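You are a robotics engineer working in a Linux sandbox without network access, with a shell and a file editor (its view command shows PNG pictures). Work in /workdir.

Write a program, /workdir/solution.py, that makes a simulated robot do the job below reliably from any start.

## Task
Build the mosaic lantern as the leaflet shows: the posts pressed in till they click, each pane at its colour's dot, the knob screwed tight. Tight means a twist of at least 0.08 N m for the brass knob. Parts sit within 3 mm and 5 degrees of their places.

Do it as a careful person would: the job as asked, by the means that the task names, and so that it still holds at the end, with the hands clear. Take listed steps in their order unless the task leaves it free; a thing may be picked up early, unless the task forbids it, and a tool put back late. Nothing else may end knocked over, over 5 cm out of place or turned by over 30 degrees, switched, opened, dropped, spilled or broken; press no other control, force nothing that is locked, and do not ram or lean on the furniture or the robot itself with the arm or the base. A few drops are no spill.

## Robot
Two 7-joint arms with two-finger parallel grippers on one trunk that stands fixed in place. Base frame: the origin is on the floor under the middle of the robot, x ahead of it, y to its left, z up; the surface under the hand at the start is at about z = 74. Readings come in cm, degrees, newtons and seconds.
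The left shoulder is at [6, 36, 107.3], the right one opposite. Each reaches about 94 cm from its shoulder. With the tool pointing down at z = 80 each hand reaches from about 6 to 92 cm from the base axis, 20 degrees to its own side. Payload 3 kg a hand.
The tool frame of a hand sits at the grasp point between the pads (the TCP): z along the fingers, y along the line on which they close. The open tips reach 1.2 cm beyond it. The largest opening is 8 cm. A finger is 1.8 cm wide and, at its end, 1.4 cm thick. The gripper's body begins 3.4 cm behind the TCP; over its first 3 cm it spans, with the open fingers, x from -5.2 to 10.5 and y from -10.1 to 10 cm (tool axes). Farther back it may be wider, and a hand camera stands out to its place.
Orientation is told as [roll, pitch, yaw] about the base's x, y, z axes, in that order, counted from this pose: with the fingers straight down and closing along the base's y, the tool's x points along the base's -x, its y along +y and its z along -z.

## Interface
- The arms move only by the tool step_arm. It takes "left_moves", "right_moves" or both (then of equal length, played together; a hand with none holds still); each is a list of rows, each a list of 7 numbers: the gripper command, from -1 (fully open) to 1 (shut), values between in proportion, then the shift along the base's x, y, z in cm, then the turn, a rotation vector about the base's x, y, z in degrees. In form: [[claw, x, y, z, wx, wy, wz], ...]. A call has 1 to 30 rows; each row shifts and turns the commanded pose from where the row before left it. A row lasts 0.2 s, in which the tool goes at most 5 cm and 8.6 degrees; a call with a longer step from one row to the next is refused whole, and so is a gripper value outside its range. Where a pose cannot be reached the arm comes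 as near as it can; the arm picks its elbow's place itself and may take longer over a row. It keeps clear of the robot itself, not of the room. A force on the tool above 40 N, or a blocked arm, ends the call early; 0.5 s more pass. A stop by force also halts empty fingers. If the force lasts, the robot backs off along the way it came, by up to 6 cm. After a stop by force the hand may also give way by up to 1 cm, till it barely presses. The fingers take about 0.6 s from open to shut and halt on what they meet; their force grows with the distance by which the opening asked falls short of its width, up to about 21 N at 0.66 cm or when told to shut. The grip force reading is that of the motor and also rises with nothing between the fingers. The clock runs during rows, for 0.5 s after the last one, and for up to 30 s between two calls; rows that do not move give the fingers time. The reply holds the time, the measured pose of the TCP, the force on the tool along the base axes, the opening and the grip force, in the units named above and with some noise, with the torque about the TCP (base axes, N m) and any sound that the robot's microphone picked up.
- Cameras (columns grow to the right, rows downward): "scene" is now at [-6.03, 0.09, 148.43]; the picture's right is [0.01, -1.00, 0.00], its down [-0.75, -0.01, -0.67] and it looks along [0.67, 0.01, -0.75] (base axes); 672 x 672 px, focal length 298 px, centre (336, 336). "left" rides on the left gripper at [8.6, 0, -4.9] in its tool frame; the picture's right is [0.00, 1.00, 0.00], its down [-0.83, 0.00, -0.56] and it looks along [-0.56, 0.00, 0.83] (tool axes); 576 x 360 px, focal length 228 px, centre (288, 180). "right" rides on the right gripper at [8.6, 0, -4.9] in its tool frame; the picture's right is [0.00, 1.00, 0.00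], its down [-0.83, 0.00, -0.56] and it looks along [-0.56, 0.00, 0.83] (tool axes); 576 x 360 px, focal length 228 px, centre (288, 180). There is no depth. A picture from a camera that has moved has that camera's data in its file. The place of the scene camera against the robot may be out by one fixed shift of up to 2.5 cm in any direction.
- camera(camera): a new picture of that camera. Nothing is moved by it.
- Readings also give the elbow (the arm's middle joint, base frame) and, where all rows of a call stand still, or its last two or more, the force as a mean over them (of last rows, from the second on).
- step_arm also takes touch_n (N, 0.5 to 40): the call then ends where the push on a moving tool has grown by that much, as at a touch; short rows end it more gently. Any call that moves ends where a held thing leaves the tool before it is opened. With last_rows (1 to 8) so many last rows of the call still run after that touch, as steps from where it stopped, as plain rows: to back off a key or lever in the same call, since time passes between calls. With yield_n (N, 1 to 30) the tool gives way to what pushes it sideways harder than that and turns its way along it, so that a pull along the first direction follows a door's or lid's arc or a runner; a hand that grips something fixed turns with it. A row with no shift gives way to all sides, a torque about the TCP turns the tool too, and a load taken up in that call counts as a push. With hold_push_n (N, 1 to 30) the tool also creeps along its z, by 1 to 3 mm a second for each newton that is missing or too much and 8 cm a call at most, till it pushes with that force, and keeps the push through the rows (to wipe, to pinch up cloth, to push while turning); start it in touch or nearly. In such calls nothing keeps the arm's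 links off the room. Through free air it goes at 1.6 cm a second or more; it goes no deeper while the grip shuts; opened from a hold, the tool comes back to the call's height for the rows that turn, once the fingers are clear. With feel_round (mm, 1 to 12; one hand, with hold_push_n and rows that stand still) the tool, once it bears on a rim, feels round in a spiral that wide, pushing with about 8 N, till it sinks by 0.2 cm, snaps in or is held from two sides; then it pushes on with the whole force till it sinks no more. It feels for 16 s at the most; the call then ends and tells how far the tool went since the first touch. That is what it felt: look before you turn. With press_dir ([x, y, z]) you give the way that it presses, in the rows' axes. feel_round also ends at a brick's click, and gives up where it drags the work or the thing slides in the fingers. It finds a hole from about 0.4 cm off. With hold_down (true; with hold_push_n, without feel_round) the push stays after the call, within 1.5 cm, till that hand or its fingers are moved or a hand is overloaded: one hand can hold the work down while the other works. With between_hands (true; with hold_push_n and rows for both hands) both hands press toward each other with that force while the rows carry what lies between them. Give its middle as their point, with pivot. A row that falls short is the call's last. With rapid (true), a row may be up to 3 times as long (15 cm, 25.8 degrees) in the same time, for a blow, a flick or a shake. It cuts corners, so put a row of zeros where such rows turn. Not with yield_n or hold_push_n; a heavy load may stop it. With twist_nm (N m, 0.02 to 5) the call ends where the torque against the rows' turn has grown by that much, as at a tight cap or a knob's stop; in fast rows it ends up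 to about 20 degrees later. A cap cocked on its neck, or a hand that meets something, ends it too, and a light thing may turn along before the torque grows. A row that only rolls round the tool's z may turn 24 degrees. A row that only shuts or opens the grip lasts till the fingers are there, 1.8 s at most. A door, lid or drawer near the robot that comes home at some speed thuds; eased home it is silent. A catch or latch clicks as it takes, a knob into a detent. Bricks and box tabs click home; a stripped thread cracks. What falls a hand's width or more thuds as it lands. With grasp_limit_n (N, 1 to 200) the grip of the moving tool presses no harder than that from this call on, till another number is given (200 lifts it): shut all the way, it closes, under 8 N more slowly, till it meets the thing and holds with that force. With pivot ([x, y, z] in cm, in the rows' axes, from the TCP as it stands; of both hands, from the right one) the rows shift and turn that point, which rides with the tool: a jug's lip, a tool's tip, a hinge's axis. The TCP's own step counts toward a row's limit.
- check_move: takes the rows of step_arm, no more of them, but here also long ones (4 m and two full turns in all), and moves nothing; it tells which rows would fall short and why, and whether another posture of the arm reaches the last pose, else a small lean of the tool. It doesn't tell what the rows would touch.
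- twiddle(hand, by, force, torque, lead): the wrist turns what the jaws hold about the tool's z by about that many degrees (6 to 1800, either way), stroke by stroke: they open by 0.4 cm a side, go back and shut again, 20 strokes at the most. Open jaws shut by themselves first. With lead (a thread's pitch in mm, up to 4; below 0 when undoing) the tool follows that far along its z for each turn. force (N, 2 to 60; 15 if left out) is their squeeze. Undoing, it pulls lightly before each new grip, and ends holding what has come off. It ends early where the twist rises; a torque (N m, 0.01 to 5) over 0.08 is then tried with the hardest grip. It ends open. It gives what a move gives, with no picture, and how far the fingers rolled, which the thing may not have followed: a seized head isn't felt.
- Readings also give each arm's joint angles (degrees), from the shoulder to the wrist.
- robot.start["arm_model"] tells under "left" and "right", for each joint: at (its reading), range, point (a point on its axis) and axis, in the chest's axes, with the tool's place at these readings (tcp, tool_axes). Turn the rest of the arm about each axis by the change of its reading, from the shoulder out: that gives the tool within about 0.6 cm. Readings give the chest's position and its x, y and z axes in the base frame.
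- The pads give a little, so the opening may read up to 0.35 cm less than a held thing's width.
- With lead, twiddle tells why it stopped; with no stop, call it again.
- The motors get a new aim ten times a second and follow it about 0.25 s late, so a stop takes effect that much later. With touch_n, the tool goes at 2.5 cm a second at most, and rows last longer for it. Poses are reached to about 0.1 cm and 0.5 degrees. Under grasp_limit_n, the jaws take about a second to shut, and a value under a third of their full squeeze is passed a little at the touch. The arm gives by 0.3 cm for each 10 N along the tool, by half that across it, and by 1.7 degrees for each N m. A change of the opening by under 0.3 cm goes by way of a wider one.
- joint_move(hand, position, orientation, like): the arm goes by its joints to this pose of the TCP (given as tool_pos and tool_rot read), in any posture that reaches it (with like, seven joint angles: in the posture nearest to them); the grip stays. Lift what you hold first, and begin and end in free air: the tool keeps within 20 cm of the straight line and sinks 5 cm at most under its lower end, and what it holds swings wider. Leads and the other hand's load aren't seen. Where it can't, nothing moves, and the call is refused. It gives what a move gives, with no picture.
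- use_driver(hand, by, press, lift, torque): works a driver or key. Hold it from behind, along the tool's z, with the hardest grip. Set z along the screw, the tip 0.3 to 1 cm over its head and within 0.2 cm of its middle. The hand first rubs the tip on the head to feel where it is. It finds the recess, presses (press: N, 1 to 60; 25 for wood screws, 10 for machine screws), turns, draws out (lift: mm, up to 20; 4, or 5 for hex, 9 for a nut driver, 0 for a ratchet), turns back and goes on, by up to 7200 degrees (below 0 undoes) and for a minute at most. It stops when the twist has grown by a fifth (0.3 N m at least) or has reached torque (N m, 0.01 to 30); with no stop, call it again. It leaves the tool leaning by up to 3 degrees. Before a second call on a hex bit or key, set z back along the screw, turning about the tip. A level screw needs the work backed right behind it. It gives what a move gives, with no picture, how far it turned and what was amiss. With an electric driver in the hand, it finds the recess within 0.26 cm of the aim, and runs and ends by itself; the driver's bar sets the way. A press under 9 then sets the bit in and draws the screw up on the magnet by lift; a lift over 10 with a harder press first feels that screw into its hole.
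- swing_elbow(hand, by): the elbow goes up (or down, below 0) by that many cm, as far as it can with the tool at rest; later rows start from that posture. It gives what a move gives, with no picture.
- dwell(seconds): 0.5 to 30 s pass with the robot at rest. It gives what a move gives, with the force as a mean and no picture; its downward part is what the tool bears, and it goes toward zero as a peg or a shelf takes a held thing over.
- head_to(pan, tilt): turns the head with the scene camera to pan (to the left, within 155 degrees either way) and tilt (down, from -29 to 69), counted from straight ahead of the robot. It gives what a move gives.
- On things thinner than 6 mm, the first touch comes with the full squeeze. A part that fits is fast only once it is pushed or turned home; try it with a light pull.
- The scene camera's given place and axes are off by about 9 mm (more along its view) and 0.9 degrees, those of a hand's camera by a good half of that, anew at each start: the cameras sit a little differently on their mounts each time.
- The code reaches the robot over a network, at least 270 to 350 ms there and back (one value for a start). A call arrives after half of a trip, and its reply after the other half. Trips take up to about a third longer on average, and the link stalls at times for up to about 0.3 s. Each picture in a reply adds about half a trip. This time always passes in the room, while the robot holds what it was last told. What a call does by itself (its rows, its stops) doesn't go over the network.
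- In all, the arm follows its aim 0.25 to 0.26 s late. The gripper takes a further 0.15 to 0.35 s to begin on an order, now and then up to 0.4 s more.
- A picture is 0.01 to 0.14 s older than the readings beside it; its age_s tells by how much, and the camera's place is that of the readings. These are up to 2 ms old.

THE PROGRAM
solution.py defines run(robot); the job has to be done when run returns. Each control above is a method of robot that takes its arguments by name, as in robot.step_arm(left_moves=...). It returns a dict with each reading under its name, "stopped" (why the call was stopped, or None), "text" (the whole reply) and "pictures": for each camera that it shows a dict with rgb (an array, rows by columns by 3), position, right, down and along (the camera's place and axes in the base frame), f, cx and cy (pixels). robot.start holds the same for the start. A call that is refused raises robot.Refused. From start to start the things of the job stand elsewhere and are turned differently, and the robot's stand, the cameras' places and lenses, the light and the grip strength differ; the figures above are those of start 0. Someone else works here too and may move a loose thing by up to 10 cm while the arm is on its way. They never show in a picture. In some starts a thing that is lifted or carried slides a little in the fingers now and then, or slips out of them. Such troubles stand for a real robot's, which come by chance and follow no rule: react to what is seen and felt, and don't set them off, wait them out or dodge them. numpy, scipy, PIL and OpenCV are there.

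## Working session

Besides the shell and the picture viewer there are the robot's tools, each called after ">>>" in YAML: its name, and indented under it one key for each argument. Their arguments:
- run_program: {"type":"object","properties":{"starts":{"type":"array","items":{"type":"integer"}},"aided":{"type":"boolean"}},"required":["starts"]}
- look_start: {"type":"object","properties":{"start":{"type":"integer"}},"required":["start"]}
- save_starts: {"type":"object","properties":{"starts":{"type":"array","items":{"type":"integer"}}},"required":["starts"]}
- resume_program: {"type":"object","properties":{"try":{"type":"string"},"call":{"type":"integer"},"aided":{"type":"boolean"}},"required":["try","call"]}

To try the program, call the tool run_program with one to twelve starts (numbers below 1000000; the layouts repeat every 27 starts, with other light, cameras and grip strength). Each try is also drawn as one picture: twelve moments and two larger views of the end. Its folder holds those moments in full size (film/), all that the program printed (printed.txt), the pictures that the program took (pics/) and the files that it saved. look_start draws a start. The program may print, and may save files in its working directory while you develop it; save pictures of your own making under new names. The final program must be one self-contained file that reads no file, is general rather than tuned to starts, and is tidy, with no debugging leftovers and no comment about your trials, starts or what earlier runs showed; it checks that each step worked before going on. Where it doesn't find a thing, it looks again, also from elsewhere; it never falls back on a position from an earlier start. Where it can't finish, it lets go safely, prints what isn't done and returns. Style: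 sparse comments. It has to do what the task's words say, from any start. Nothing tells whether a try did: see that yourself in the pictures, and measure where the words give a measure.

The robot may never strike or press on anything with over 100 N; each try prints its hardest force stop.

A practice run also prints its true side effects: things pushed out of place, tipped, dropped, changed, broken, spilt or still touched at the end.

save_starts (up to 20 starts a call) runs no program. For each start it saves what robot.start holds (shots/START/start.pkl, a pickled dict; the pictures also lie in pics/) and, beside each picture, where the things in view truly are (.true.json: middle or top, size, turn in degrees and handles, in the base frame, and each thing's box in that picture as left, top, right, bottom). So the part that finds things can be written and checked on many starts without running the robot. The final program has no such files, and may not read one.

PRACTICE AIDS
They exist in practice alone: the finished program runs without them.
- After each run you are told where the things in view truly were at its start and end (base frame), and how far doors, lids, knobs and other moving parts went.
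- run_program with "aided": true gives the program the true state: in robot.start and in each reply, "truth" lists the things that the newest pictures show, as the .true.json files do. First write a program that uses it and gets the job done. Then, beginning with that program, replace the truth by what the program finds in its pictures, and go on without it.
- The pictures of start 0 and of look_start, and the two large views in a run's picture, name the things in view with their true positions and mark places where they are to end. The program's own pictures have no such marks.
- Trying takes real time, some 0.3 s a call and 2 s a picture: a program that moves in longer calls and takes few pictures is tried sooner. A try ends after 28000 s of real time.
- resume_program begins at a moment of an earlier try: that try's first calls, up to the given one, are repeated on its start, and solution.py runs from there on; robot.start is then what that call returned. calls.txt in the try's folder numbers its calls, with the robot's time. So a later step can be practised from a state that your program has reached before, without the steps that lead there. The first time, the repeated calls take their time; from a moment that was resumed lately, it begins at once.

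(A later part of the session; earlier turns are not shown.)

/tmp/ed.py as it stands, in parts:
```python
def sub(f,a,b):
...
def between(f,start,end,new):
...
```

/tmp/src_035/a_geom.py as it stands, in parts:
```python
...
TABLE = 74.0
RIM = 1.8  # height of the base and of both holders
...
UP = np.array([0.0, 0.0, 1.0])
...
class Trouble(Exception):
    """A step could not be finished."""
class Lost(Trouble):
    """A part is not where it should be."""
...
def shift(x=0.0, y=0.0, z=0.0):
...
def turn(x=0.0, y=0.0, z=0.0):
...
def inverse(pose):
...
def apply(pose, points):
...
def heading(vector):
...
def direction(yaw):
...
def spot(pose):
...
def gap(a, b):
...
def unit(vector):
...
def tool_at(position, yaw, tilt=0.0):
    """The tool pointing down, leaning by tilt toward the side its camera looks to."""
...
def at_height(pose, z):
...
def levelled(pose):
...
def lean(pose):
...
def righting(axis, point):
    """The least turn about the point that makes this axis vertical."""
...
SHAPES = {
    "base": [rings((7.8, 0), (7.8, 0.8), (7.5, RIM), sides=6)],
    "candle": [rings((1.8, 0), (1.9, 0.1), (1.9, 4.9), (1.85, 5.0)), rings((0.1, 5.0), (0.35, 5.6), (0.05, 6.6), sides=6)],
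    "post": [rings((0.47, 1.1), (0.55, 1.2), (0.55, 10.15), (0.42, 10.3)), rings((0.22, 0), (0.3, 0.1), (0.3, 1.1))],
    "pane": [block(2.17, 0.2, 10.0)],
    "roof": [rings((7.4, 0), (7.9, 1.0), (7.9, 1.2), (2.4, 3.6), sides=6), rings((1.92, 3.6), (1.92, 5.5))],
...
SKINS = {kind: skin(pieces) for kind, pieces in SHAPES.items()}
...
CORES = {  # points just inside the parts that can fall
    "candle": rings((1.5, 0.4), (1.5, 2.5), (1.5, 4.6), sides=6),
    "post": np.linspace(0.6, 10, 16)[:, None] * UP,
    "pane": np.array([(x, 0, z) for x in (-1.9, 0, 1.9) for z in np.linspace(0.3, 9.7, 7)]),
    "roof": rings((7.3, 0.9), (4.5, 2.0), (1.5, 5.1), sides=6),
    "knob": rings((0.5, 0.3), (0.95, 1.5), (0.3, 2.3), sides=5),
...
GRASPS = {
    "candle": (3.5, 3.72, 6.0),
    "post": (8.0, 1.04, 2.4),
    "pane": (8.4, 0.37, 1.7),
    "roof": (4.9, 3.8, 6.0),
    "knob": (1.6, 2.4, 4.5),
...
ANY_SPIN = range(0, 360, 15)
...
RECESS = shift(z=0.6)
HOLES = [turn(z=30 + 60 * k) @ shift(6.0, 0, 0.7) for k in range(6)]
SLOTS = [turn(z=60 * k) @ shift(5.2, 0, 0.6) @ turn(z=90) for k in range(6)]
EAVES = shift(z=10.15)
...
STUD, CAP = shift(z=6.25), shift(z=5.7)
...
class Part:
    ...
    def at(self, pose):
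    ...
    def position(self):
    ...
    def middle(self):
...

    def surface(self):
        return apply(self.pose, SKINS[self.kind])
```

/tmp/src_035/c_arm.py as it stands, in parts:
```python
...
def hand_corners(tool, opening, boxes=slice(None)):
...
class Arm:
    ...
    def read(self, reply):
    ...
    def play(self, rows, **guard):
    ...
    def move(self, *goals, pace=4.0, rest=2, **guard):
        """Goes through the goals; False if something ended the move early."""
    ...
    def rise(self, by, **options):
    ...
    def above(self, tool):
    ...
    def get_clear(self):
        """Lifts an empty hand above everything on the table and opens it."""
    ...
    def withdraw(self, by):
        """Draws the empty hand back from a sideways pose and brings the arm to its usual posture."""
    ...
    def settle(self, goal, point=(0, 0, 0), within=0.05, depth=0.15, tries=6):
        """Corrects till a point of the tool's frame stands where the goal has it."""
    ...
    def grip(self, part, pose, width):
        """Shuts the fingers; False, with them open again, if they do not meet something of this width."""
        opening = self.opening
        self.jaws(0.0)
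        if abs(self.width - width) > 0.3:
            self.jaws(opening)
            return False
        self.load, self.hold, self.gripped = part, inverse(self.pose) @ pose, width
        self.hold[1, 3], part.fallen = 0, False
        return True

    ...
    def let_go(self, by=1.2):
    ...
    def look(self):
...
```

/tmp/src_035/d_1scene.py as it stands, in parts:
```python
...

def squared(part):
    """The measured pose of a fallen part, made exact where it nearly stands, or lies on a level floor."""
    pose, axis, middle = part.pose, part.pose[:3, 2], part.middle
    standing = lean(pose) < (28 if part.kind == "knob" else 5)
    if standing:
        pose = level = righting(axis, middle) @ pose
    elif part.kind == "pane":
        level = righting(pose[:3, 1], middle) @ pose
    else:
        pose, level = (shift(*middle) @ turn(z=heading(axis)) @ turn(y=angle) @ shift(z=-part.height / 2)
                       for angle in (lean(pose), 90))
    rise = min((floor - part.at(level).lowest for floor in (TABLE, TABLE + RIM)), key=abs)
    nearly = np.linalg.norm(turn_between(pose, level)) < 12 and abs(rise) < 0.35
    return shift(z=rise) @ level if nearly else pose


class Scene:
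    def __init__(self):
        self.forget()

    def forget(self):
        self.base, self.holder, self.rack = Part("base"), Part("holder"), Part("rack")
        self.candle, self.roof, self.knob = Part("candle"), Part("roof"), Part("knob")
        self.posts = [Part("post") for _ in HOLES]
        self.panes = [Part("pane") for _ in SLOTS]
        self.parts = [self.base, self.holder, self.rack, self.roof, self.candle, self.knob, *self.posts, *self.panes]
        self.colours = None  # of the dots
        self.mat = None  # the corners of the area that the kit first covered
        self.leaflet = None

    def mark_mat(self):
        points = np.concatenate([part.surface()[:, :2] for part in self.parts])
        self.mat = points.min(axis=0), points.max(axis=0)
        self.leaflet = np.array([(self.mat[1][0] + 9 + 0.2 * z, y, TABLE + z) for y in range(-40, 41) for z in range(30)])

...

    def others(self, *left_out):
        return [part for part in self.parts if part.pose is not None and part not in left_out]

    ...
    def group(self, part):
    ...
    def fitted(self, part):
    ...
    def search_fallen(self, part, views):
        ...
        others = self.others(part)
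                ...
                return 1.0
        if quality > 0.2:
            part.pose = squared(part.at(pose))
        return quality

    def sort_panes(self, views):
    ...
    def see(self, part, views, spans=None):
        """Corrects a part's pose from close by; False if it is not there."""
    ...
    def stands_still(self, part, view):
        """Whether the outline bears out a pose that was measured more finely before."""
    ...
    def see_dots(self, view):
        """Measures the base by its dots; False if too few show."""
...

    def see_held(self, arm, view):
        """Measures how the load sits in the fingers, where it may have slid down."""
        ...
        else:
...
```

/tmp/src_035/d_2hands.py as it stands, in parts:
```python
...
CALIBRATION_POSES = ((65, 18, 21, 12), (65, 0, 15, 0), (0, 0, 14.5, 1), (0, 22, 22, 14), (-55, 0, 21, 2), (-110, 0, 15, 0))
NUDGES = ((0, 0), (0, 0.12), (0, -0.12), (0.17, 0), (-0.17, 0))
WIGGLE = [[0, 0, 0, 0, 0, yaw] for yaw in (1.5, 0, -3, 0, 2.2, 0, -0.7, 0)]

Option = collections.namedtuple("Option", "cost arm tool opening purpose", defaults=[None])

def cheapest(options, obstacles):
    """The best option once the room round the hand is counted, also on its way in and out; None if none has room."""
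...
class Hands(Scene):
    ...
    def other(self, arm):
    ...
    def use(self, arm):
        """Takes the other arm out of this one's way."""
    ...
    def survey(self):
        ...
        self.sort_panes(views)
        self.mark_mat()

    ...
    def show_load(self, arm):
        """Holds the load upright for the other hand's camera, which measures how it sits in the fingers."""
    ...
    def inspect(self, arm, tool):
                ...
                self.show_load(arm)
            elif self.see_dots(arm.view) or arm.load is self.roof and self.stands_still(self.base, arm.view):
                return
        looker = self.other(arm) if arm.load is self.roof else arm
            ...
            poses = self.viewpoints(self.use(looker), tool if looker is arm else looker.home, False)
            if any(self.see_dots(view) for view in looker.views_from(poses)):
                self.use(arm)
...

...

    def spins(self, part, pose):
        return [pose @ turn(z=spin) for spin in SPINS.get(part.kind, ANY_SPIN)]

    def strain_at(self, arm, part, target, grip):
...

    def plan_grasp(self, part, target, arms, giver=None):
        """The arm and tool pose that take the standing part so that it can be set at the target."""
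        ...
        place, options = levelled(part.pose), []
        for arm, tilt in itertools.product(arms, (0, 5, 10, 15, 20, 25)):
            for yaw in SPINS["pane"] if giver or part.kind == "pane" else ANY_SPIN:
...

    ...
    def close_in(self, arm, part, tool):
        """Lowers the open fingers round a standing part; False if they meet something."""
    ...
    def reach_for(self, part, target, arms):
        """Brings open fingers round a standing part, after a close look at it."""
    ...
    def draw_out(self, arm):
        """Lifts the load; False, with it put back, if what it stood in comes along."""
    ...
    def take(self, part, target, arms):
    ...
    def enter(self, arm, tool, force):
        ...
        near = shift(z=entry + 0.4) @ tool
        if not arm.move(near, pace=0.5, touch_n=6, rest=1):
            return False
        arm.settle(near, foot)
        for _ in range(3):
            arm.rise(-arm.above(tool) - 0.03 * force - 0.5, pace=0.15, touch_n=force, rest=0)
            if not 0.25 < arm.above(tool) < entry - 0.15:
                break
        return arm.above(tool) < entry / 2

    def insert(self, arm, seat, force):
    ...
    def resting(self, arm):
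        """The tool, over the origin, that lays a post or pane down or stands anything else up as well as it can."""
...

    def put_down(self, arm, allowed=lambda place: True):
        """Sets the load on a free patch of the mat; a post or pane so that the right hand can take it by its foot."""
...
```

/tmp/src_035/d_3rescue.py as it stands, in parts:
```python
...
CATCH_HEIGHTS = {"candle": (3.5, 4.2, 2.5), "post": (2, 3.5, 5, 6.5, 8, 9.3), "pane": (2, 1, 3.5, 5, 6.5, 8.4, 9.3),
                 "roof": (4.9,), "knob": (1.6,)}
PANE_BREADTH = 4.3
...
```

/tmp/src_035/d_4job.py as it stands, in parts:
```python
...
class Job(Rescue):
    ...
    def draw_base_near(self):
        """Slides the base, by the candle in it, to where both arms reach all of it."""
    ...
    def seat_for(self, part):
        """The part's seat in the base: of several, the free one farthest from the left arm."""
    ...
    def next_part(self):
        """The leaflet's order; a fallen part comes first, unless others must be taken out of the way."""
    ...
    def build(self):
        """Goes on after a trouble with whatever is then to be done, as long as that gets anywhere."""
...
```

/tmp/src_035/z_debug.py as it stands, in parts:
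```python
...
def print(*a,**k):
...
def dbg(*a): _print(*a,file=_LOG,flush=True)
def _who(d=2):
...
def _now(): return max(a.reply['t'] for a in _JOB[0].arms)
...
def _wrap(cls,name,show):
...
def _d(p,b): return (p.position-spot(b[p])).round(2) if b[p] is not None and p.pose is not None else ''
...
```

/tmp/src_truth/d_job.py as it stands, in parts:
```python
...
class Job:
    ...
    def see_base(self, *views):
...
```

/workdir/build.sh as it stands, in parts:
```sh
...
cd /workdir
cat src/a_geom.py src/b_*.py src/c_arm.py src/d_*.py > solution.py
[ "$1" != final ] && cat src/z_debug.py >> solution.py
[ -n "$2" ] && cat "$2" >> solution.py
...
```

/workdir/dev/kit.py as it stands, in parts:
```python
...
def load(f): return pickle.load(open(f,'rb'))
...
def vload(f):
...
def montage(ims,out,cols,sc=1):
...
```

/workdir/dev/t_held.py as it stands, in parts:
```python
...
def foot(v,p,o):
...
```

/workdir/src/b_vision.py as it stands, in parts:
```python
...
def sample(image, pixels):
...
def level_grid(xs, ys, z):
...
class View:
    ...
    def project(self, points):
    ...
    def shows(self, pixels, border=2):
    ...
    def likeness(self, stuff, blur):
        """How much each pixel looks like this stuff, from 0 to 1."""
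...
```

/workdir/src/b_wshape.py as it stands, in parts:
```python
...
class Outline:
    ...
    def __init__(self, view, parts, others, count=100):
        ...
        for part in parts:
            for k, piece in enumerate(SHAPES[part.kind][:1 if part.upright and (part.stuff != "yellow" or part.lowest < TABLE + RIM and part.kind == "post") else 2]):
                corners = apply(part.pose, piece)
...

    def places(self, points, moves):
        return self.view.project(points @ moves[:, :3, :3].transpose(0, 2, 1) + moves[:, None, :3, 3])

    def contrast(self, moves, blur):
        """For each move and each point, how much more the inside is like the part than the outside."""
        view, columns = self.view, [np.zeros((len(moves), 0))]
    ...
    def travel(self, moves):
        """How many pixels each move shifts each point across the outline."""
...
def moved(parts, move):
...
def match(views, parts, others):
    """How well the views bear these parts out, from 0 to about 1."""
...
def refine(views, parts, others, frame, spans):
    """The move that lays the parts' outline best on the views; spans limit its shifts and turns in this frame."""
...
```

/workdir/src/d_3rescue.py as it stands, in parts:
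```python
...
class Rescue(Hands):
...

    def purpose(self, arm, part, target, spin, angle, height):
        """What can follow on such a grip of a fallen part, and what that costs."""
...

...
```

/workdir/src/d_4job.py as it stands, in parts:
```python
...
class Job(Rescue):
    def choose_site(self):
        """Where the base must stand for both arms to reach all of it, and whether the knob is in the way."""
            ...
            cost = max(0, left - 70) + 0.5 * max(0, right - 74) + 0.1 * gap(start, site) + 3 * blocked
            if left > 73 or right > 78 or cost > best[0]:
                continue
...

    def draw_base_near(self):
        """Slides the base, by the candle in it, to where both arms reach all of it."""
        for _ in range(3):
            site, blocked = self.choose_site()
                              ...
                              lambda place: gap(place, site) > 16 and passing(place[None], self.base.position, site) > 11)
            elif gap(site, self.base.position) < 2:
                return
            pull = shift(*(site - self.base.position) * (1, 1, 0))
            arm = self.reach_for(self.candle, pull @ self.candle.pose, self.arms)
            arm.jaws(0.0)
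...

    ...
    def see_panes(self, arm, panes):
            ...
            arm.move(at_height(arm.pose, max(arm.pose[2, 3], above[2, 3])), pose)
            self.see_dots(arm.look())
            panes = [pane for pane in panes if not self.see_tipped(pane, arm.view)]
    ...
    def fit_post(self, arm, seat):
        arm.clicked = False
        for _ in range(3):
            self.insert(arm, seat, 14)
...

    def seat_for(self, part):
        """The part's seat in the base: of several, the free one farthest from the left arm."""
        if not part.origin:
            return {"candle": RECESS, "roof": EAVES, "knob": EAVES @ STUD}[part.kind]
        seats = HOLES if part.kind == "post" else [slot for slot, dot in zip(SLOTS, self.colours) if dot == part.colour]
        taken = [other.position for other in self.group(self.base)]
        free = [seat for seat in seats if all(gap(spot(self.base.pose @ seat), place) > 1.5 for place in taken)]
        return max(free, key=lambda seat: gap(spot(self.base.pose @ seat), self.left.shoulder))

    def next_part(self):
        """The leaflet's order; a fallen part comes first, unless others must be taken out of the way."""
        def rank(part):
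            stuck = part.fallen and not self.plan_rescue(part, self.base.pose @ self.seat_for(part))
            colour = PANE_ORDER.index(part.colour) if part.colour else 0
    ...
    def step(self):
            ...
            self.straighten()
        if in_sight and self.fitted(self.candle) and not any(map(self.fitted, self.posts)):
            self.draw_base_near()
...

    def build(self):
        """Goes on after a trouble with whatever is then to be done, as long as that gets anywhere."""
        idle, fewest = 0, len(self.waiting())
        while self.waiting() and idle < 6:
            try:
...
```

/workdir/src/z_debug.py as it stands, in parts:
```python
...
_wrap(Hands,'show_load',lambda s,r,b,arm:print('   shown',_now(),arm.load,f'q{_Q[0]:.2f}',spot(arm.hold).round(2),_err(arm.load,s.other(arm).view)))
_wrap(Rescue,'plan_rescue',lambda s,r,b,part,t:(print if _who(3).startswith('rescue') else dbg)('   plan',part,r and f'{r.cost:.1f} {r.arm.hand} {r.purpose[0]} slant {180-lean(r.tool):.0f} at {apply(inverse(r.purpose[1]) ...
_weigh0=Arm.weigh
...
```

```bash
cd /workdir; cat > dev/full.py <<'E'
# full classes without a robot: job=mkjob(vfile)
exec(open('/workdir/dev/kit.py').read())
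for f in ('d_2hands','d_3rescue','d_4job'): exec(compile(open(f'/workdir/src/{f}.py').read(),f'/workdir/src/{f}.py','exec'))
def mkjob(f):
    d=load(f); st=load('/workdir/shots/0/start.pkl'); st.setdefault('stopped',None); st.setdefault('text','')
    job=Job(types.SimpleNamespace(start=st)); job.colours=d['colours']
    first=[load(g) for g in sorted(glob.glob(os.path.dirname(f)+'/v*_reach_for.pkl'))[:1]][0]
    for p,(k,c,pose,car) in zip(job.parts,first['parts']):
        p.colour,p.pose=c,pose
        if car: p.origin=(job.parts[car],inverse(job.parts[car].pose)@levelled(pose))
    job.mark_mat()
    for p,(k,c,pose,car) in zip(job.parts,d['parts']): p.colour,p.pose,p.carrier=c,pose,job.parts[car] if car is not None else None
    for a in job.arms: a.lens.offset,a.lens.grey=d['lenses'][a.hand]; a.pose=a.home.copy()
    return job
def plot(job,out,extra=(),sc=9):
    im=np.full((50*sc,110*sc,3),255,np.uint8)
    P=lambda p:np.c_[(55-p[:,1])*sc,(95-p[:,0])*sc].astype(np.int32)
    cv2.polylines(im,[P(np.array([job.mat[0],(job.mat[0][0],job.mat[1][1]),job.mat[1],(job.mat[1][0],job.mat[0][1])]))],True,(200,200,200))
    for p in job.others():
        cv2.polylines(im,[cv2.convexHull(P(apply(p.pose,SHAPES[p.kind][0])))],True,{'yellow':(200,160,0),'green':(0,160,0),'purple':(160,0,200)}.get(p.stuff,(0,0,0)))
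    for pts,c in extra: cv2.polylines(im,[cv2.convexHull(P(pts))],True,c)
    if out: Image.fromarray(im).save(out)
    return im
E
cat > /tmp/t.py <<'E'
exec(open('/workdir/dev/full.py').read())
job=mkjob('runs/035_start27/v082_circle.pkl'); print(job.mat)
for p in job.panes: print(p,p.middle.round(1),lean(p.pose).round(),p.carrier)
plot(job,'/tmp/a.png')
E
python /tmp/t.py
```

```text
(array([ 61.22 , -33.709]), array([86.379, 27.315]))
green pane [71.3 -1.5 79.6] 0.0 base
yellow pane [64.8  4.7 79.6] 0.0 base
purple pane [83.  13.7 79.4] 1.0 rack
purple pane [77.1 18.1 76. ] 90.0 None
yellow pane [67.7 -5.2 79.6] 0.0 base
green pane [73.1 10.3 75.3] 78.0 None
```

View /tmp/a.png

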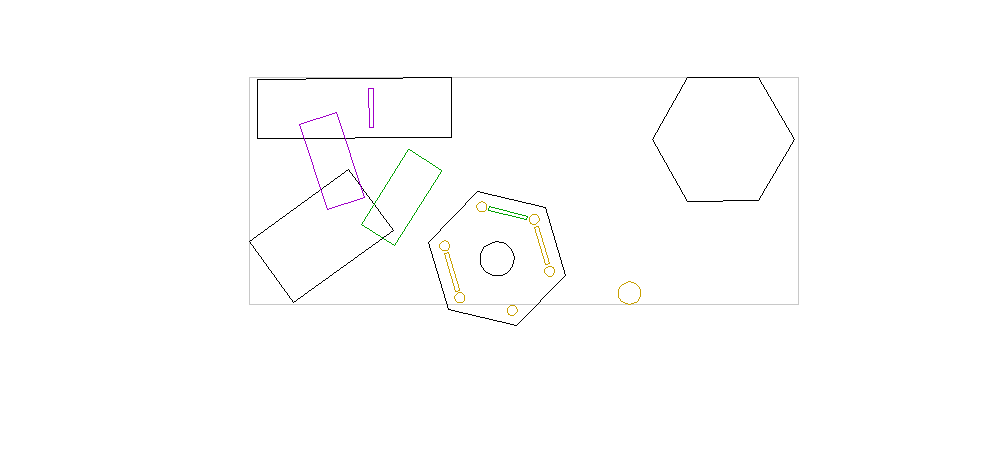

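```bash
cd /workdir; cat > /tmp/t.py <<'E'
exec(open('/workdir/dev/full.py').read())
ims=[]
for r in sorted(glob.glob('runs/030_start*'))[:9]:
    fs=sorted(glob.glob(r+'/v*_overview.pkl'))[:2]; g=sorted(glob.glob(r+'/v*_reach_for.pkl'))[0]; job=mkjob(g)
    xs=np.arange(105,38,-.25); ys=np.arange(60,-60,-.25); grid=level_grid(xs,ys,TABLE); acc=np.zeros(grid.shape,np.float32)
    for f,half in zip(fs,(0,1)):
        v=vload(f); v.lens.offset=load(g)['lenses'][v.d['hand']][0]; v.lens.grey=load(g)['lenses'][v.d['hand']][1]; px=v.project(grid); m=v.shows(px)&((grid[...,1]>0)==(v.d['hand']=='left'))
        acc[m]=sample(v.raw.astype(np.float32),px)[m]
    im=acc.clip(0,255).astype(np.uint8); a,b=job.mat
    cv2.rectangle(im,(int((60-b[1])*4),int((105-b[0])*4)),(int((60-a[1])*4),int((105-a[0])*4)),(255,0,0)); ims.append(im); print(r,a.round(),b.round())
montage(ims,'/tmp/a.png',3)
E
python /tmp/t.py
```

```text
runs/030_start24 [ 57. -24.] [86. 41.]
runs/030_start25 [ 56. -20.] [89. 41.]
runs/030_start26 [ 57. -36.] [86. 27.]
runs/030_start27 [ 61. -34.] [86. 27.]
runs/030_start28 [ 62. -34.] [87. 34.]
runs/030_start29 [ 57. -33.] [86. 34.]
runs/030_start30 [ 54. -30.] [87. 35.]
runs/030_start31 [ 61. -34.] [86. 34.]
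runs/030_start32 [ 56. -31.] [86. 34.]
```

View /tmp/a.png

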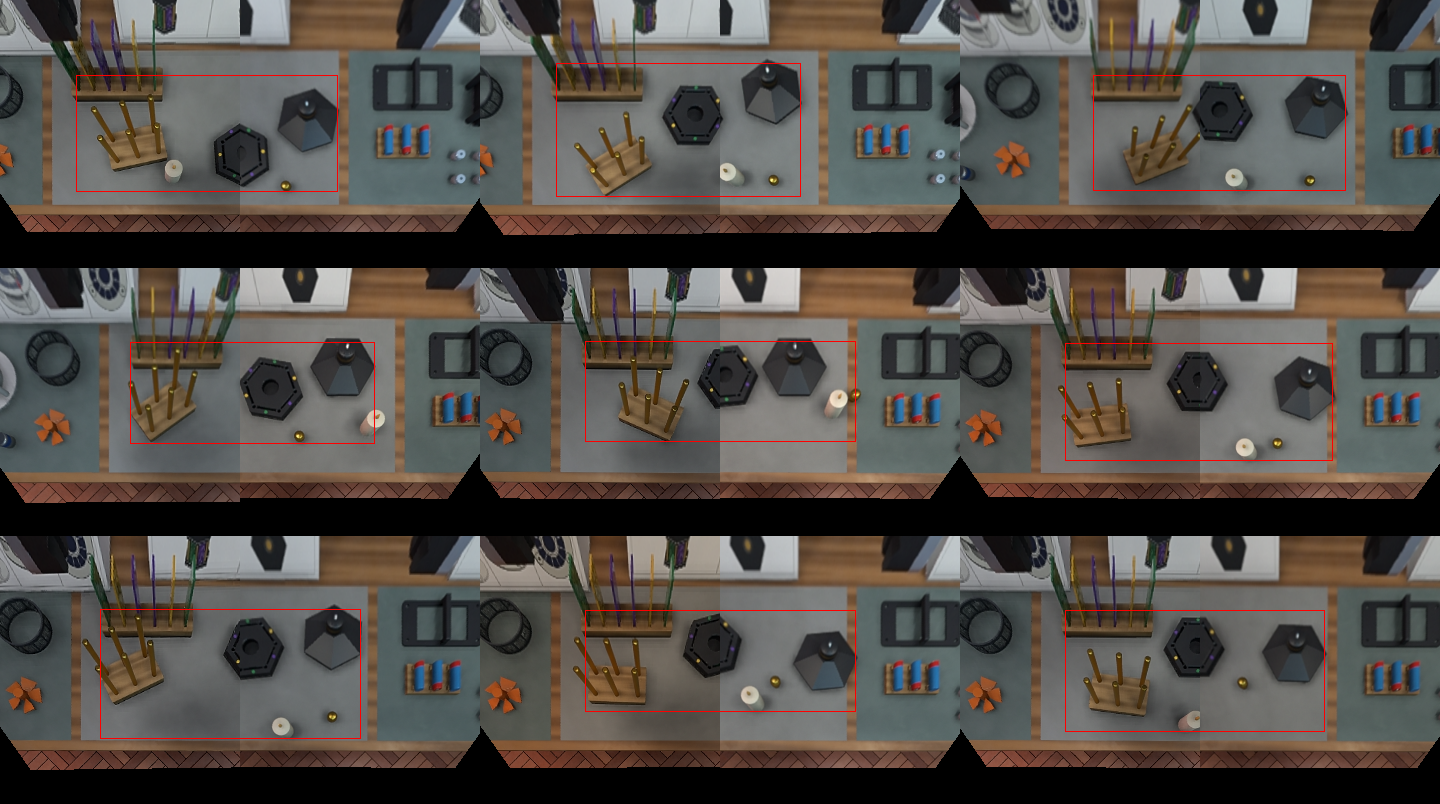

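```bash
cd /workdir; cat > /tmp/e.py <<'E'
exec(open('/workdir/dev/ed.py').read())
# ---- geometry
sub('a_geom.py','''    def surface(self):
        return apply(self.pose, SKINS[self.kind])''','''    def surface(self):
        return apply(self.pose, SKINS[self.kind])

    def ways_up(self):
        """Its pose and, for a lying pane, the one with the other end as its foot."""
        return [self.pose] + [self.pose @ shift(z=self.height) @ turn(y=180)] * (self.kind == "pane" and not self.upright)''')
sub('b_wshape.py','''            for k, piece in enumerate(SHAPES[part.kind][:1 if part.upright and (part.stuff != "yellow" or part.lowest < TABLE + RIM and part.kind == "post") else 2]):''',
'''            whole = not part.upright or part.kind == "knob" or part.kind == "post" and part.pose[2, 3] > TABLE + RIM
            for k, piece in enumerate(SHAPES[part.kind][:2 if whole else 1]):''')
sub('c_arm.py','''        self.hold[1, 3], part.fallen = 0, False
''','''        self.hold[1, 3], self.clicked, part.fallen = 0, False, False
''')
sub('c_arm.py','''        return self.view


    def views_from''','''        return self.view

    def views_from''')
# ---- scene
between('d_1scene.py','def squared(part):','class Scene','''def squared(part):
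    """The measured pose of a fallen part, without idle spin, and the nearest one in which it rests on a level floor."""
    pose, axis, middle = part.pose, part.pose[:3, 2], part.middle
    if lean(pose) < (28 if part.kind == "knob" else 5):
        pose = level = righting(axis, middle) @ pose
    elif part.kind == "pane":
        level = righting(pose[:3, 1], middle) @ pose
    else:
        pose, level = (shift(*middle) @ turn(z=heading(axis)) @ turn(y=angle) @ shift(z=-part.height / 2)
                       for angle in (lean(pose), 90))
    return pose, shift(z=min((floor - part.at(level).lowest for floor in (TABLE, TABLE + RIM)), key=abs)) @ level


''')
between('d_1scene.py','    def mark_mat(self):','    def others(','''    def mark_mat(self, views):
        """The mat reaches round the kit and forward to the table's wooden edge; the leaflet stands behind it."""
        points = np.concatenate([part.surface()[:, :2] for part in self.parts])
        self.mat = low, high = points.min(axis=0) - 1.5, points.max(axis=0) + 1.5
        xs = np.arange(44, low[0] + 1, 0.5)
        grid = level_grid(xs, np.arange(low[1], high[1]), TABLE)
        wood = np.max([sample(view.likeness("wood", 1), view.project(grid)) for view in views], axis=0)
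        low[0] = max(xs[wood.mean(axis=1) > 0.5], default=low[0]) + 1
        self.leaflet = np.array([(high[0] + 7.5 + 0.2 * z, y, TABLE + z) for y in range(-40, 41) for z in range(30)])

    def on_mat(self, points, margin=0):
        return (points > self.mat[0] - margin).all() and (points < self.mat[1] + margin).all()

''')
sub('d_1scene.py','''        self.mat = None  # the corners of the area that the kit first covered''','''        self.mat = None  # its corners''')
sub('d_1scene.py','''        if quality > 0.2:
            part.pose = squared(part.at(pose))
        return quality
''','''        if quality < 0.2 or not self.on_mat(part.at(pose).middle[:2], 9):
            return 0.0
        part.pose, level = squared(part.at(pose))
        flat = part.at(level)
        flat.pose = refine(views, [flat], others, shift(*flat.middle), (0.6, 0.6, 0, 0, 0, 6)) @ level
        if match(views, [flat], others) > quality - 0.08:
            part.pose = flat.pose
        return quality
''')
sub('d_1scene.py','''    def see_held(self, arm, view):''','''    def see_base(self, view):
        """Once the posts stand, they give the base's place as well as its dots do."""
        return self.see_dots(view) or all(map(self.fitted, self.posts)) and self.see(self.base, [view])

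    def see_held(self, arm, view):''')
# ---- hands
sub('d_2hands.py','self.mark_mat()','self.mark_mat(views)')
sub('d_2hands.py','''            elif self.see_dots(arm.view) or arm.load is self.roof and self.stands_still(self.base, arm.view):
                return''','''            elif self.stands_still(self.base, arm.view) if arm.load is self.roof else self.see_base(arm.view):
                return''')
sub('d_2hands.py','if any(self.see_dots(view) for view in looker.views_from(poses)):','if any(self.see_base(view) for view in looker.views_from(poses)):')
sub('d_2hands.py','''    def spins(self, part, pose):''','''    def seat_for(self, part):
        """The part's seat in the base: of several, the free one farthest from the left arm."""
        if not part.origin:
            return {"candle": RECESS, "roof": EAVES, "knob": EAVES @ STUD}[part.kind]
        seats = HOLES if part.kind == "post" else [slot for slot, dot in zip(SLOTS, self.colours) if dot == part.colour]
        taken = [other.position for other in self.group(self.base)]
        free = [seat for seat in seats if all(gap(spot(self.base.pose @ seat), place) > 1.5 for place in taken)]
        return max(free, key=lambda seat: gap(spot(self.base.pose @ seat), self.left.shoulder))

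    def target(self, part):
        return self.base.pose @ self.seat_for(part)

    def spins(self, part, pose):''')
sub('d_2hands.py','''    def plan_grasp(self, part, target, arms, giver=None):''','''    def handing_costs(self, part):
        """For each arm, how hard it is for the other one to fit a post or pane that it hands over."""
        grips = {tilt: tool_at(GRASPS[part.kind][0] * UP, 0, tilt) for tilt in TILTS}
        return {arm: min(self.strain_at(self.other(arm), part, self.target(part), grip) + 0.08 * tilt
                         for tilt, grip in grips.items()) if part.origin else 0 for arm in self.arms}

    def plan_grasp(self, part, target, arms, giver=None):''')
sub('d_2hands.py','itertools.product(arms, (0, 5, 10, 15, 20, 25))','itertools.product(arms, TILTS)')
sub('d_2hands.py','''NUDGES = ''','''TILTS = (0, 5, 10, 15, 20, 25)
NUDGES = ''')
sub('d_2hands.py','''Option = collections''','''# Points under the hand's body and camera, in the tool's frame.
SHADOW = np.array([(0, y, 0) for y in range(-8, 9, 2)] + [(x, 0, 0) for x in (-3, 3, 6, 9)])

Option = collections''')
sub('d_2hands.py','''0.7, 0)]

# Points''','''0.7, 0)]
# Points''')
sub('d_2hands.py','''        if not arm.move(near, pace=0.5, touch_n=6, rest=1):
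            return False
        arm.settle(near, foot)
        for _ in range(3):
            arm.rise(-arm.above(tool) - 0.03 * force - 0.5, pace=0.15, touch_n=force, rest=0)
            if not 0.25 < arm.above(tool) < entry - 0.15:
                break
        return arm.above(tool) < entry / 2
''','''        if not arm.move(near, pace=0.5, touch_n=6, rest=1) or arm.clicked:
            return arm.clicked
        arm.settle(near, foot)
        for _ in range(3):
            arm.rise(-arm.above(tool) - 0.03 * force - 0.5, pace=0.15, touch_n=force, rest=0)
            if arm.clicked or not 0.25 < arm.above(tool) < entry - 0.15:
                break
        return arm.clicked or arm.above(tool) < entry / 2
''')
between('d_2hands.py','    def put_down(self',None,'''    def place_costs(self, part):
        """A function that tells how ill a pose on the mat suits the part, which is to be taken up from there."""
        obstacles, handing = self.obstacles(part), self.handing_costs(part)
        low, tall = (cKDTree(obstacles[obstacles[:, 2] > TABLE + z, :2]) for z in (0, 4))

        def taking(pose):
            tool = tool_at(apply(pose, 2 * UP), heading(pose[:3, 2]) if lean(pose) > 45 else 0)
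            headroom = tall.query(apply(tool, SHADOW)[:, :2])[0].min()
            return 4 * max(0, 4.5 - headroom) + min(8, *(arm.strain(tool) + handing[arm] for arm in self.arms))

        def cost(pose):
            points = apply(pose, CORES[part.kind])[:, :2]
            room = low.query(points)[0].min() if self.on_mat(points) else 0
            return max(0, 4 - room) + min(map(taking, part.at(pose).ways_up())) if room > 1.5 else np.inf

        return cost

    def put_down(self, arm, allowed=lambda place: True):
        """Sets the load on a free patch of the mat."""
        part, rest, cost, options = arm.load, self.resting(arm), self.place_costs(arm.load), []
        places = level_grid(*(np.arange(low + 1, high, 2) for low, high in zip(*self.mat)), TABLE).reshape(-1, 3)
        for place, yaw in itertools.product(filter(allowed, places), range(0, 360, 30)):
            tool = shift(*place) @ turn(z=yaw) @ rest
            strain = arm.strain(tool) + 0.03 * gap(place, spot(arm.pose))
            if strain < np.inf:
                options.append(Option(strain + cost(tool @ arm.hold), arm, tool, arm.width + 1.2))
        best = cheapest(options, self.obstacles(part))
        if not best:
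            raise Trouble(f"there is no room to put the {part} down")
        self.use(arm).travel(shift(z=4) @ best.tool)
        if arm.move(shift(z=1) @ best.tool, pace=0.3, touch_n=5):
            arm.move(shift(z=0.15) @ best.tool, pace=0.1, touch_n=5)
        arm.let_go()
        part.fallen = part.origin is not None or lean(part.pose) > 3
        part.pose = squared(part)[1]
        arm.withdraw(5)
''')
# ---- rescue
between('d_3rescue.py','    def purpose(self',None,'''    def purposes(self, arm, part, spin, angle, height, handing):
        """What can follow on such a grip of a fallen part, with what that costs."""
        if not part.origin:
            yield 0.15 * max(0, -55 - angle, angle - 35) + abs(height - GRASPS[part.kind][0]), "put down"
            return
        if 80 <= angle <= 100 and height <= 3.5:
            yield 2 + 0.1 * abs(angle - 90) + abs(height - 2) + handing[arm], "hand over"
        if -10 <= angle <= 30 and height >= 8 and (part.kind == "post" or spin % 180 == 0):
            yield 0.5 * (height - 8) + self.strain_at(arm, part, self.target(part), tool_at(height * UP, spin, angle)), "keep"
        yield 12 + 0.05 * abs(abs(angle) - 90) + 0.1 * abs(height - 5), "put down"

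    def plan_rescue(self, part):
        """The best way to grip a fallen part from above, if there is one."""
        spins, handing, options = range(0, 360, 90 if part.kind == "pane" else 15), self.handing_costs(part), []
        for pose, spin, angle in itertools.product(part.ways_up(), spins, range(-180, 180, 10)):
            slant = 180 - lean(pose @ tool_at((0, 0, 0), spin, angle))
            width = PANE_BREADTH if part.kind == "pane" and spin % 180 else GRASPS[part.kind][1]
            for arm, height in itertools.product(self.arms, CATCH_HEIGHTS[part.kind] if slant < 42 else ()):
                centred = pose @ tool_at(height * UP, spin, angle)
                cost, purpose = min(self.purposes(arm, part, spin, angle, height, handing))
                cost += arm.strain(centred) + 0.04 * slant + 3 * abs(centred[2, 1])
                for aside, back in itertools.product((0, -0.55, 0.55), (0, 0.4, 0.83, 1.13)) if cost < np.inf else ():
                    tool = centred @ shift(aside, 0, -back)
                    if hand_corners(tool, width + 1.4, slice(2))[:, 2].min() > TABLE + 0.1:
                        options.append(Option(cost + 2 * abs(aside) + 1.5 * back, arm, tool, width + 1.4, (purpose, pose)))
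        return cheapest(options, self.obstacles())

    def drag_ways(self, part):
        """Shifts, best first, that slide a lying part to a better place without running it into anything."""
        cost, core = self.place_costs(part), apply(part.pose, CORES[part.kind])
        standing, ranked = cKDTree(self.obstacles(part)[:, :2]), []
        for yaw, length in itertools.product(range(0, 360, 20 if part.kind == "pane" else 180), range(3, 20, 2)):
            way = length * direction(heading(part.pose[:3, 2]) + yaw)
            rubbing = [(0.7 - standing.query((core + step * unit(way))[:, :2])[0]).clip(0).sum() for step in range(length)]
            ranked.append((cost(shift(*way) @ part.pose) + 0.15 * length + 2 * np.diff(rubbing).clip(0).sum(), way))
        return [way for cost, way in sorted(ranked, key=lambda item: item[0])[:8] if cost < np.inf]

    def drag(self, part):
        """Where the hand has no room to grip a lying part, the shut fingertips press on it and slide it out."""
        surface, obstacles, options = part.surface(), self.obstacles(part), []
        for aside, along in itertools.product((0, -1.2, 1.2) if part.kind == "pane" else (0,), (0.5, 0.3, 0.7, 0.15, 0.85)):
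            point = apply(part.pose, (aside, 0, along * part.height))
            point[2] = surface[np.linalg.norm(surface[:, :2] - point[:2], axis=1) < 1.2, 2].max()
            for arm, yaw, tilt in itertools.product(self.arms, ANY_SPIN, (0, 15, -20)):
                tool = tool_at(point, yaw, tilt) @ shift(z=-1.2 - 0.015 * abs(tilt))
                options.append(Option(arm.strain(tool) + abs(aside) + 4 * abs(along - 0.5) + 0.05 * abs(tilt), arm, tool, 0))
        for way in self.drag_ways(part) if lean(part.pose) > 55 else ():
            reachable = [option for option in options if option.arm.strain(shift(*way) @ option.tool) < np.inf]
            plan = cheapest(reachable, np.concatenate([obstacles - share * way for share in np.linspace(0, 1, 6)]))
            if plan:
                break
        else:
            raise Trouble(f"no hand can get at the fallen {part}")
        arm = self.use(plan.arm)
        arm.get_clear()
        arm.opening = 0.0
        arm.travel(shift(z=6) @ plan.tool)
        if arm.move(shift(z=0.4) @ plan.tool, pace=0.4, touch_n=5):
            arm.play([[0] * 6] * 8, hold_push_n=4, press_dir=[0, 0, -1])
            arm.move(shift(*way) @ arm.pose, pace=0.6, hold_push_n=4, press_dir=[0, 0, -1])
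            part.pose = shift(*way) @ part.pose
        arm.rise(3, pace=1, rest=0)

    def rescue(self, part):
        """Picks a fallen part up; gives the arm that holds it ready for its seat, or None if it has only been moved."""
        plan = self.plan_rescue(part)
        if not plan:
            return self.drag(part)
        _, arm, tool, opening, (purpose, pose) = plan
        self.use(arm).get_clear()
        arm.opening = opening
        arm.travel(tool @ shift(z=-9))
        if arm.move(tool @ shift(z=-2.5), pace=0.5, touch_n=6):
            arm.settle(tool @ shift(z=-2.5), within=0.1)
            if arm.move(tool, pace=0.25, touch_n=5):
                arm.settle(tool, within=0.15, depth=0.06, tries=4)
        there = np.linalg.norm(spot(arm.pose) - spot(tool)) < 0.6
        if not (there and arm.grip(part, pose, opening - 1.4) and self.draw_out(arm)):
            arm.move(tool @ shift(z=-9), pace=1.5)
            raise Lost(part, "cannot be gripped")
        arm.rise(7, pace=1.2, rest=0)
        if purpose == "put down":
            return self.put_down(arm)
        self.show_load(arm)
        return self.hand_over(arm) if purpose == "hand over" else arm

    def hand_over(self, giver):
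        """The other hand takes, from above, what this one holds up by its foot."""
        part, taker = giver.load, self.other(giver)
        giver.move(righting(part.pose[:3, 2], spot(giver.pose)) @ giver.pose)
        if part.kind == "post":  # with the two grips at right angles, each sets the post straight in one direction
            part.pose = shift(*part.position) @ turn(z=heading(giver.pose[:3, 1]))
        tool = self.plan_grasp(part, self.target(part), [taker], giver)[1]
        taker.opening = GRASPS[part.kind][2]
        taker.move(at_height(taker.pose, tool[2, 3] + 7), shift(z=7) @ tool, pace=3, rest=1)
        if not (self.close_in(taker, part, tool) and taker.grip(part, levelled(part.pose), GRASPS[part.kind][1])):
            taker.rise(7, pace=1)
            raise Trouble(f"the {part} cannot be handed over")
        giver.let_go(2)
        giver.withdraw(14)
        return taker
''')
# ---- job
between('d_4job.py','    def seat_for(self, part):','    def next_part','')
sub('d_4job.py','not self.plan_rescue(part, self.base.pose @ self.seat_for(part))','not self.plan_rescue(part)')
between('d_4job.py','        if in_sight and self.fitted(self.candle)','    def build(self)','''        if in_sight and self.fitted(self.candle) and not (any(map(self.fitted, self.posts)) and within_reach(self.arms, self.base.position, 0.5)):
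            self.draw_base_near()
        part = self.next_part()
        arm = self.rescue(part) if part.fallen else self.take(part, self.target(part), [self.left] if part.origin else self.arms)
        if arm:
            getattr(self, "fit_" + part.kind)(arm, self.seat_for(part))

''')
sub('d_4job.py','''        if in_sight and self.fitted(self.candle) and not (any(map(self.fitted, self.posts)) and within_reach(self.arms, self.base.position, 0.5)):
''','''        settled = any(map(self.fitted, self.posts)) and self.reachable(self.base.position, 1)
        if in_sight and self.fitted(self.candle) and not settled:
''')
sub('d_4job.py','''    def choose_site(self):''','''    def reachable(self, site, leeway=0):
        return gap(site, self.left.shoulder) < 73 + leeway and gap(site, self.right.shoulder) < 78 + leeway

    def choose_site(self):''')
sub('d_4job.py','if left > 73 or right > 78 or cost > best[0]:','if not self.reachable(site) or cost > best[0]:')
sub('d_4job.py','''        """Slides the base, by the candle in it, to where both arms reach all of it."""
''','''        """Slides the base, by the candle or a post in it, to where both arms reach all of it."""
        handle = min(filter(self.fitted, self.posts), key=lambda post: post.position[0], default=self.candle)
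''')
sub('d_4job.py','''            elif gap(site, self.base.position) < 2:''','''            elif gap(site, self.base.position) < 2 and self.reachable(self.base.position, 1):''')
sub('d_4job.py','self.reach_for(self.candle, pull @ self.candle.pose, self.arms)','self.reach_for(handle, pull @ handle.pose, self.arms)')
sub('d_4job.py','            self.see_dots(arm.look())','            self.see_base(arm.look())')
sub('d_4job.py','''        arm.clicked = False
        for _ in range(3):''','''        for _ in range(3):''')
sub('d_4job.py','idle < 6','idle < 10')
sub('z_debug.py',"lambda s,r,b,part,t:(print if _who(3)","lambda s,r,b,part:(print if _who(3)")
open('/workdir/src/z_debug.py','a').write('''_wrap(Rescue,'drag',lambda s,r,b,part:print('   dragged',_now(),part,_d(part,b)))
_wrap(Scene,'mark_mat',lambda s,r,b,v:dbg('   mat',s.mat))
''')
E
python /tmp/e.py; ./build.sh debug
sed -i 's/    job.mark_mat()$/    job.mark_mat([vload(g) for g in sorted(glob.glob(os.path.dirname(f)+"\/v*_overview.pkl"))[:2]])/' dev/full.py
cat > /tmp/t.py <<'E'
exec(open('/workdir/dev/full.py').read())
for r in sorted(glob.glob('runs/030_start*')+glob.glob('runs/023_start*')):
    g=sorted(glob.glob(r+'/v*_reach_for.pkl'))[0]; job=mkjob(g); print(r,job.mat[0].round(1),job.mat[1].round(1))
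E
python /tmp/t.py; for s in 25 27 28 29; do echo $s; grep -n "located\|no hand" runs/035_start$s/log.txt | tail -4; ls runs/035_start$s/v*_circle.pkl | tail -1; done
```

```text
1830 solution.py
runs/023_start16 [ 55.  -30.5] [89.3 37.3]
runs/023_start17 [ 55.  -32.7] [94.2 35.2]
runs/023_start18 [ 54.5 -28.9] [87.9 42.4]
runs/023_start19 [ 55.  -31.7] [88.9 35.1]
runs/023_start20 [ 54.5 -23. ] [87.7 42.4]
runs/023_start21 [ 58.5 -28.1] [91.4 40.4]
runs/023_start22 [ 55.5 -34.8] [87.8 28.1]
runs/023_start23 [ 55.  -37.4] [87.8 35.2]
runs/030_start24 [ 54.5 -25.9] [87.7 42.4]
runs/030_start25 [ 55.  -21.7] [90.6 42.4]
runs/030_start26 [ 54.  -37.9] [87.7 28.2]
runs/030_start27 [ 55.  -35.1] [87.8 28.8]
runs/030_start28 [ 54.5 -35.4] [88.1 35.1]
runs/030_start29 [ 54.5 -34.7] [87.6 35.2]
runs/030_start30 [ 54.5 -31.5] [88.2 36.5]
runs/030_start31 [ 54.5 -35.3] [87.9 35.2]
runs/030_start32 [ 55.  -32.7] [88.  35.1]
runs/030_start33 [ 54.  -34.9] [87.9 28. ]
25
751:   located 1312.8 green pane [82.6 12.5 74.2] lean 90 in None
754:Trouble: no hand can get at the fallen green pane
766:   located 1339.5 green pane [82.6 12.5 74.2] lean 90 in None
769:Trouble: no hand can get at the fallen green pane
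runs/035_start25/v143_circle.pkl
27
423:   located 704.0 green pane [73.1 10.3 75.3] lean 78 in None
461:   located 770.7 green pane [73.1 10.3 75.3] lean 78 in None
493:   located 825.2 purple pane [77.1 18.1 76. ] lean 90 in None
506:   located 849.6 green pane [73.  10.4 75.3] lean 77 in None
runs/035_start27/v082_circle.pkl
28
707:   located 1190.1 green pane [67.2 30.  74.2] lean 90 in None
750:   located 1281.5 yellow pane [77.7  1.3 75.6] lean 89 in None
783:   located 1343.7 green pane [69.1 30.  74.2] lean 90 in None
826:   located 1434.1 yellow pane [77.6  1.4 75.4] lean 91 in None
runs/035_start28/v154_circle.pkl
29
693:   located 1177.5 green pane [71.7 12.8 74.2] lean 90 in None
696:Trouble: no hand can get at the fallen green pane
709:   located 1204.7 green pane [71.7 12.7 74.2] lean 90 in None
712:Trouble: no hand can get at the fallen green pane
runs/035_start29/v113_circle.pkl
```

```bash
cd /workdir; cat > /tmp/e.py <<'E'
exec(open('/workdir/dev/ed.py').read())
sub('d_1scene.py','''        self.leaflet = np.array([(high[0] + 7.5 + 0.2 * z, y, TABLE + z) for y in range(-40, 41) for z in range(30)])''',
'''        behind = self.rack.position[0] + 12.5
        self.leaflet = np.array([(behind + 0.2 * z, y, TABLE + z) for y in range(-40, 41) for z in range(30)])''')
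between('d_3rescue.py','    def drag(self, part):','    def rescue(self','''    def plan_drag(self, part):
        surface, obstacles, options = part.surface(), self.obstacles(part), []
        for aside, along in itertools.product((0, -1.2, 1.2) if part.kind == "pane" else (0,), (0.5, 0.3, 0.7, 0.15, 0.85)):
            point = apply(part.pose, (aside, 0, along * part.height))
            point[2] = surface[np.linalg.norm(surface[:, :2] - point[:2], axis=1) < 1.2, 2].max()
            for arm, yaw, tilt in itertools.product(self.arms, ANY_SPIN, (0, 15, -20)):
                tool = tool_at(point, yaw, tilt) @ shift(z=-1.2 - 0.015 * abs(tilt))
                options.append(Option(arm.strain(tool) + abs(aside) + 4 * abs(along - 0.5) + 0.05 * abs(tilt), arm, tool, 0))
        for way in self.drag_ways(part) if lean(part.pose) > 55 else ():
            reachable = [option for option in options if option.arm.strain(shift(*way) @ option.tool) < np.inf]
            plan = cheapest(reachable, np.concatenate([obstacles - share * way for share in np.linspace(0, 1, 6)]))
            if plan:
                return plan.arm, plan.tool, way
        raise Trouble(f"no hand can get at the fallen {part}")

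    def drag(self, part):
        """Where the hand has no room to grip a lying part, the shut fingertips press on it and slide it out."""
        arm, tool, way = self.plan_drag(part)
        self.use(arm).get_clear()
        arm.opening = 0.0
        arm.travel(shift(z=6) @ tool)
        if arm.move(shift(z=0.4) @ tool, pace=0.4, touch_n=5):
            arm.play([[0] * 6] * 8, hold_push_n=4, press_dir=[0, 0, -1])
            arm.move(shift(*way) @ arm.pose, pace=0.6, hold_push_n=4, press_dir=[0, 0, -1])
            part.pose = shift(*way) @ part.pose
        arm.rise(3, pace=1, rest=0)

''')
E
python /tmp/e.py; cat > /tmp/t.py <<'E'
exec(open('/workdir/dev/full.py').read())
ims=[]
for f in ('035_start25/v143','035_start27/v082','035_start28/v154','035_start29/v113'):
    job=mkjob(f'runs/{f}_circle.pkl'); ex=[]
    for p in job.panes+job.posts:
        if not p.carrier:
            t=time.time(); pl=job.plan_rescue(p); print(f,p,p.middle.round(1),pl and (round(pl.cost,1),pl.arm.hand,pl.purpose[0]),round(time.time()-t,1))
            if not pl:
                t=time.time()
                try:
                    arm,tool,way=job.plan_drag(p); q=p.pose; p.pose=shift(*way)@q; pl=job.plan_rescue(p); print('   drag',arm.hand,way.round(1),round(time.time()-t,1),pl and (round(pl.cost,1),pl.arm.hand,pl.purpose[0]))
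                    ex+=[(p.surface(),(255,0,0)),(hand_corners(tool,0,slice(4,5)),(0,0,255))]; p.pose=q
                except Trouble as e: print('  ',e)
            if pl: ex+=[(hand_corners(pl.tool,0,slice(4,5)),(0,200,255))]
    ims.append(plot(job,None,ex,7))
montage(ims,'/tmp/a.png',2)
E
python /tmp/t.py
```

```text
035_start25/v143 green pane [82.6 12.5 74.2] None 0.1
   drag left [-0.4 -3.   0. ] 0.6 None
035_start27/v082 purple pane [77.1 18.1 76. ] (np.float64(5.8), 'left', 'hand over') 0.2
035_start27/v082 green pane [73.1 10.3 75.3] None 2.3
   drag left [-12.7   2.8   0. ] 7.9 (np.float64(3.9), 'left', 'hand over')
035_start28/v154 green pane [69.1 30.  74.2] (np.float64(5.7), 'left', 'hand over') 0.1
035_start28/v154 yellow pane [77.1  1.1 75. ] None 0.0
   drag left [-1.6  8.9  0. ] 6.7 None
035_start29/v113 green pane [71.7 12.8 74.2] None 0.2
   no hand can get at the fallen green pane
```

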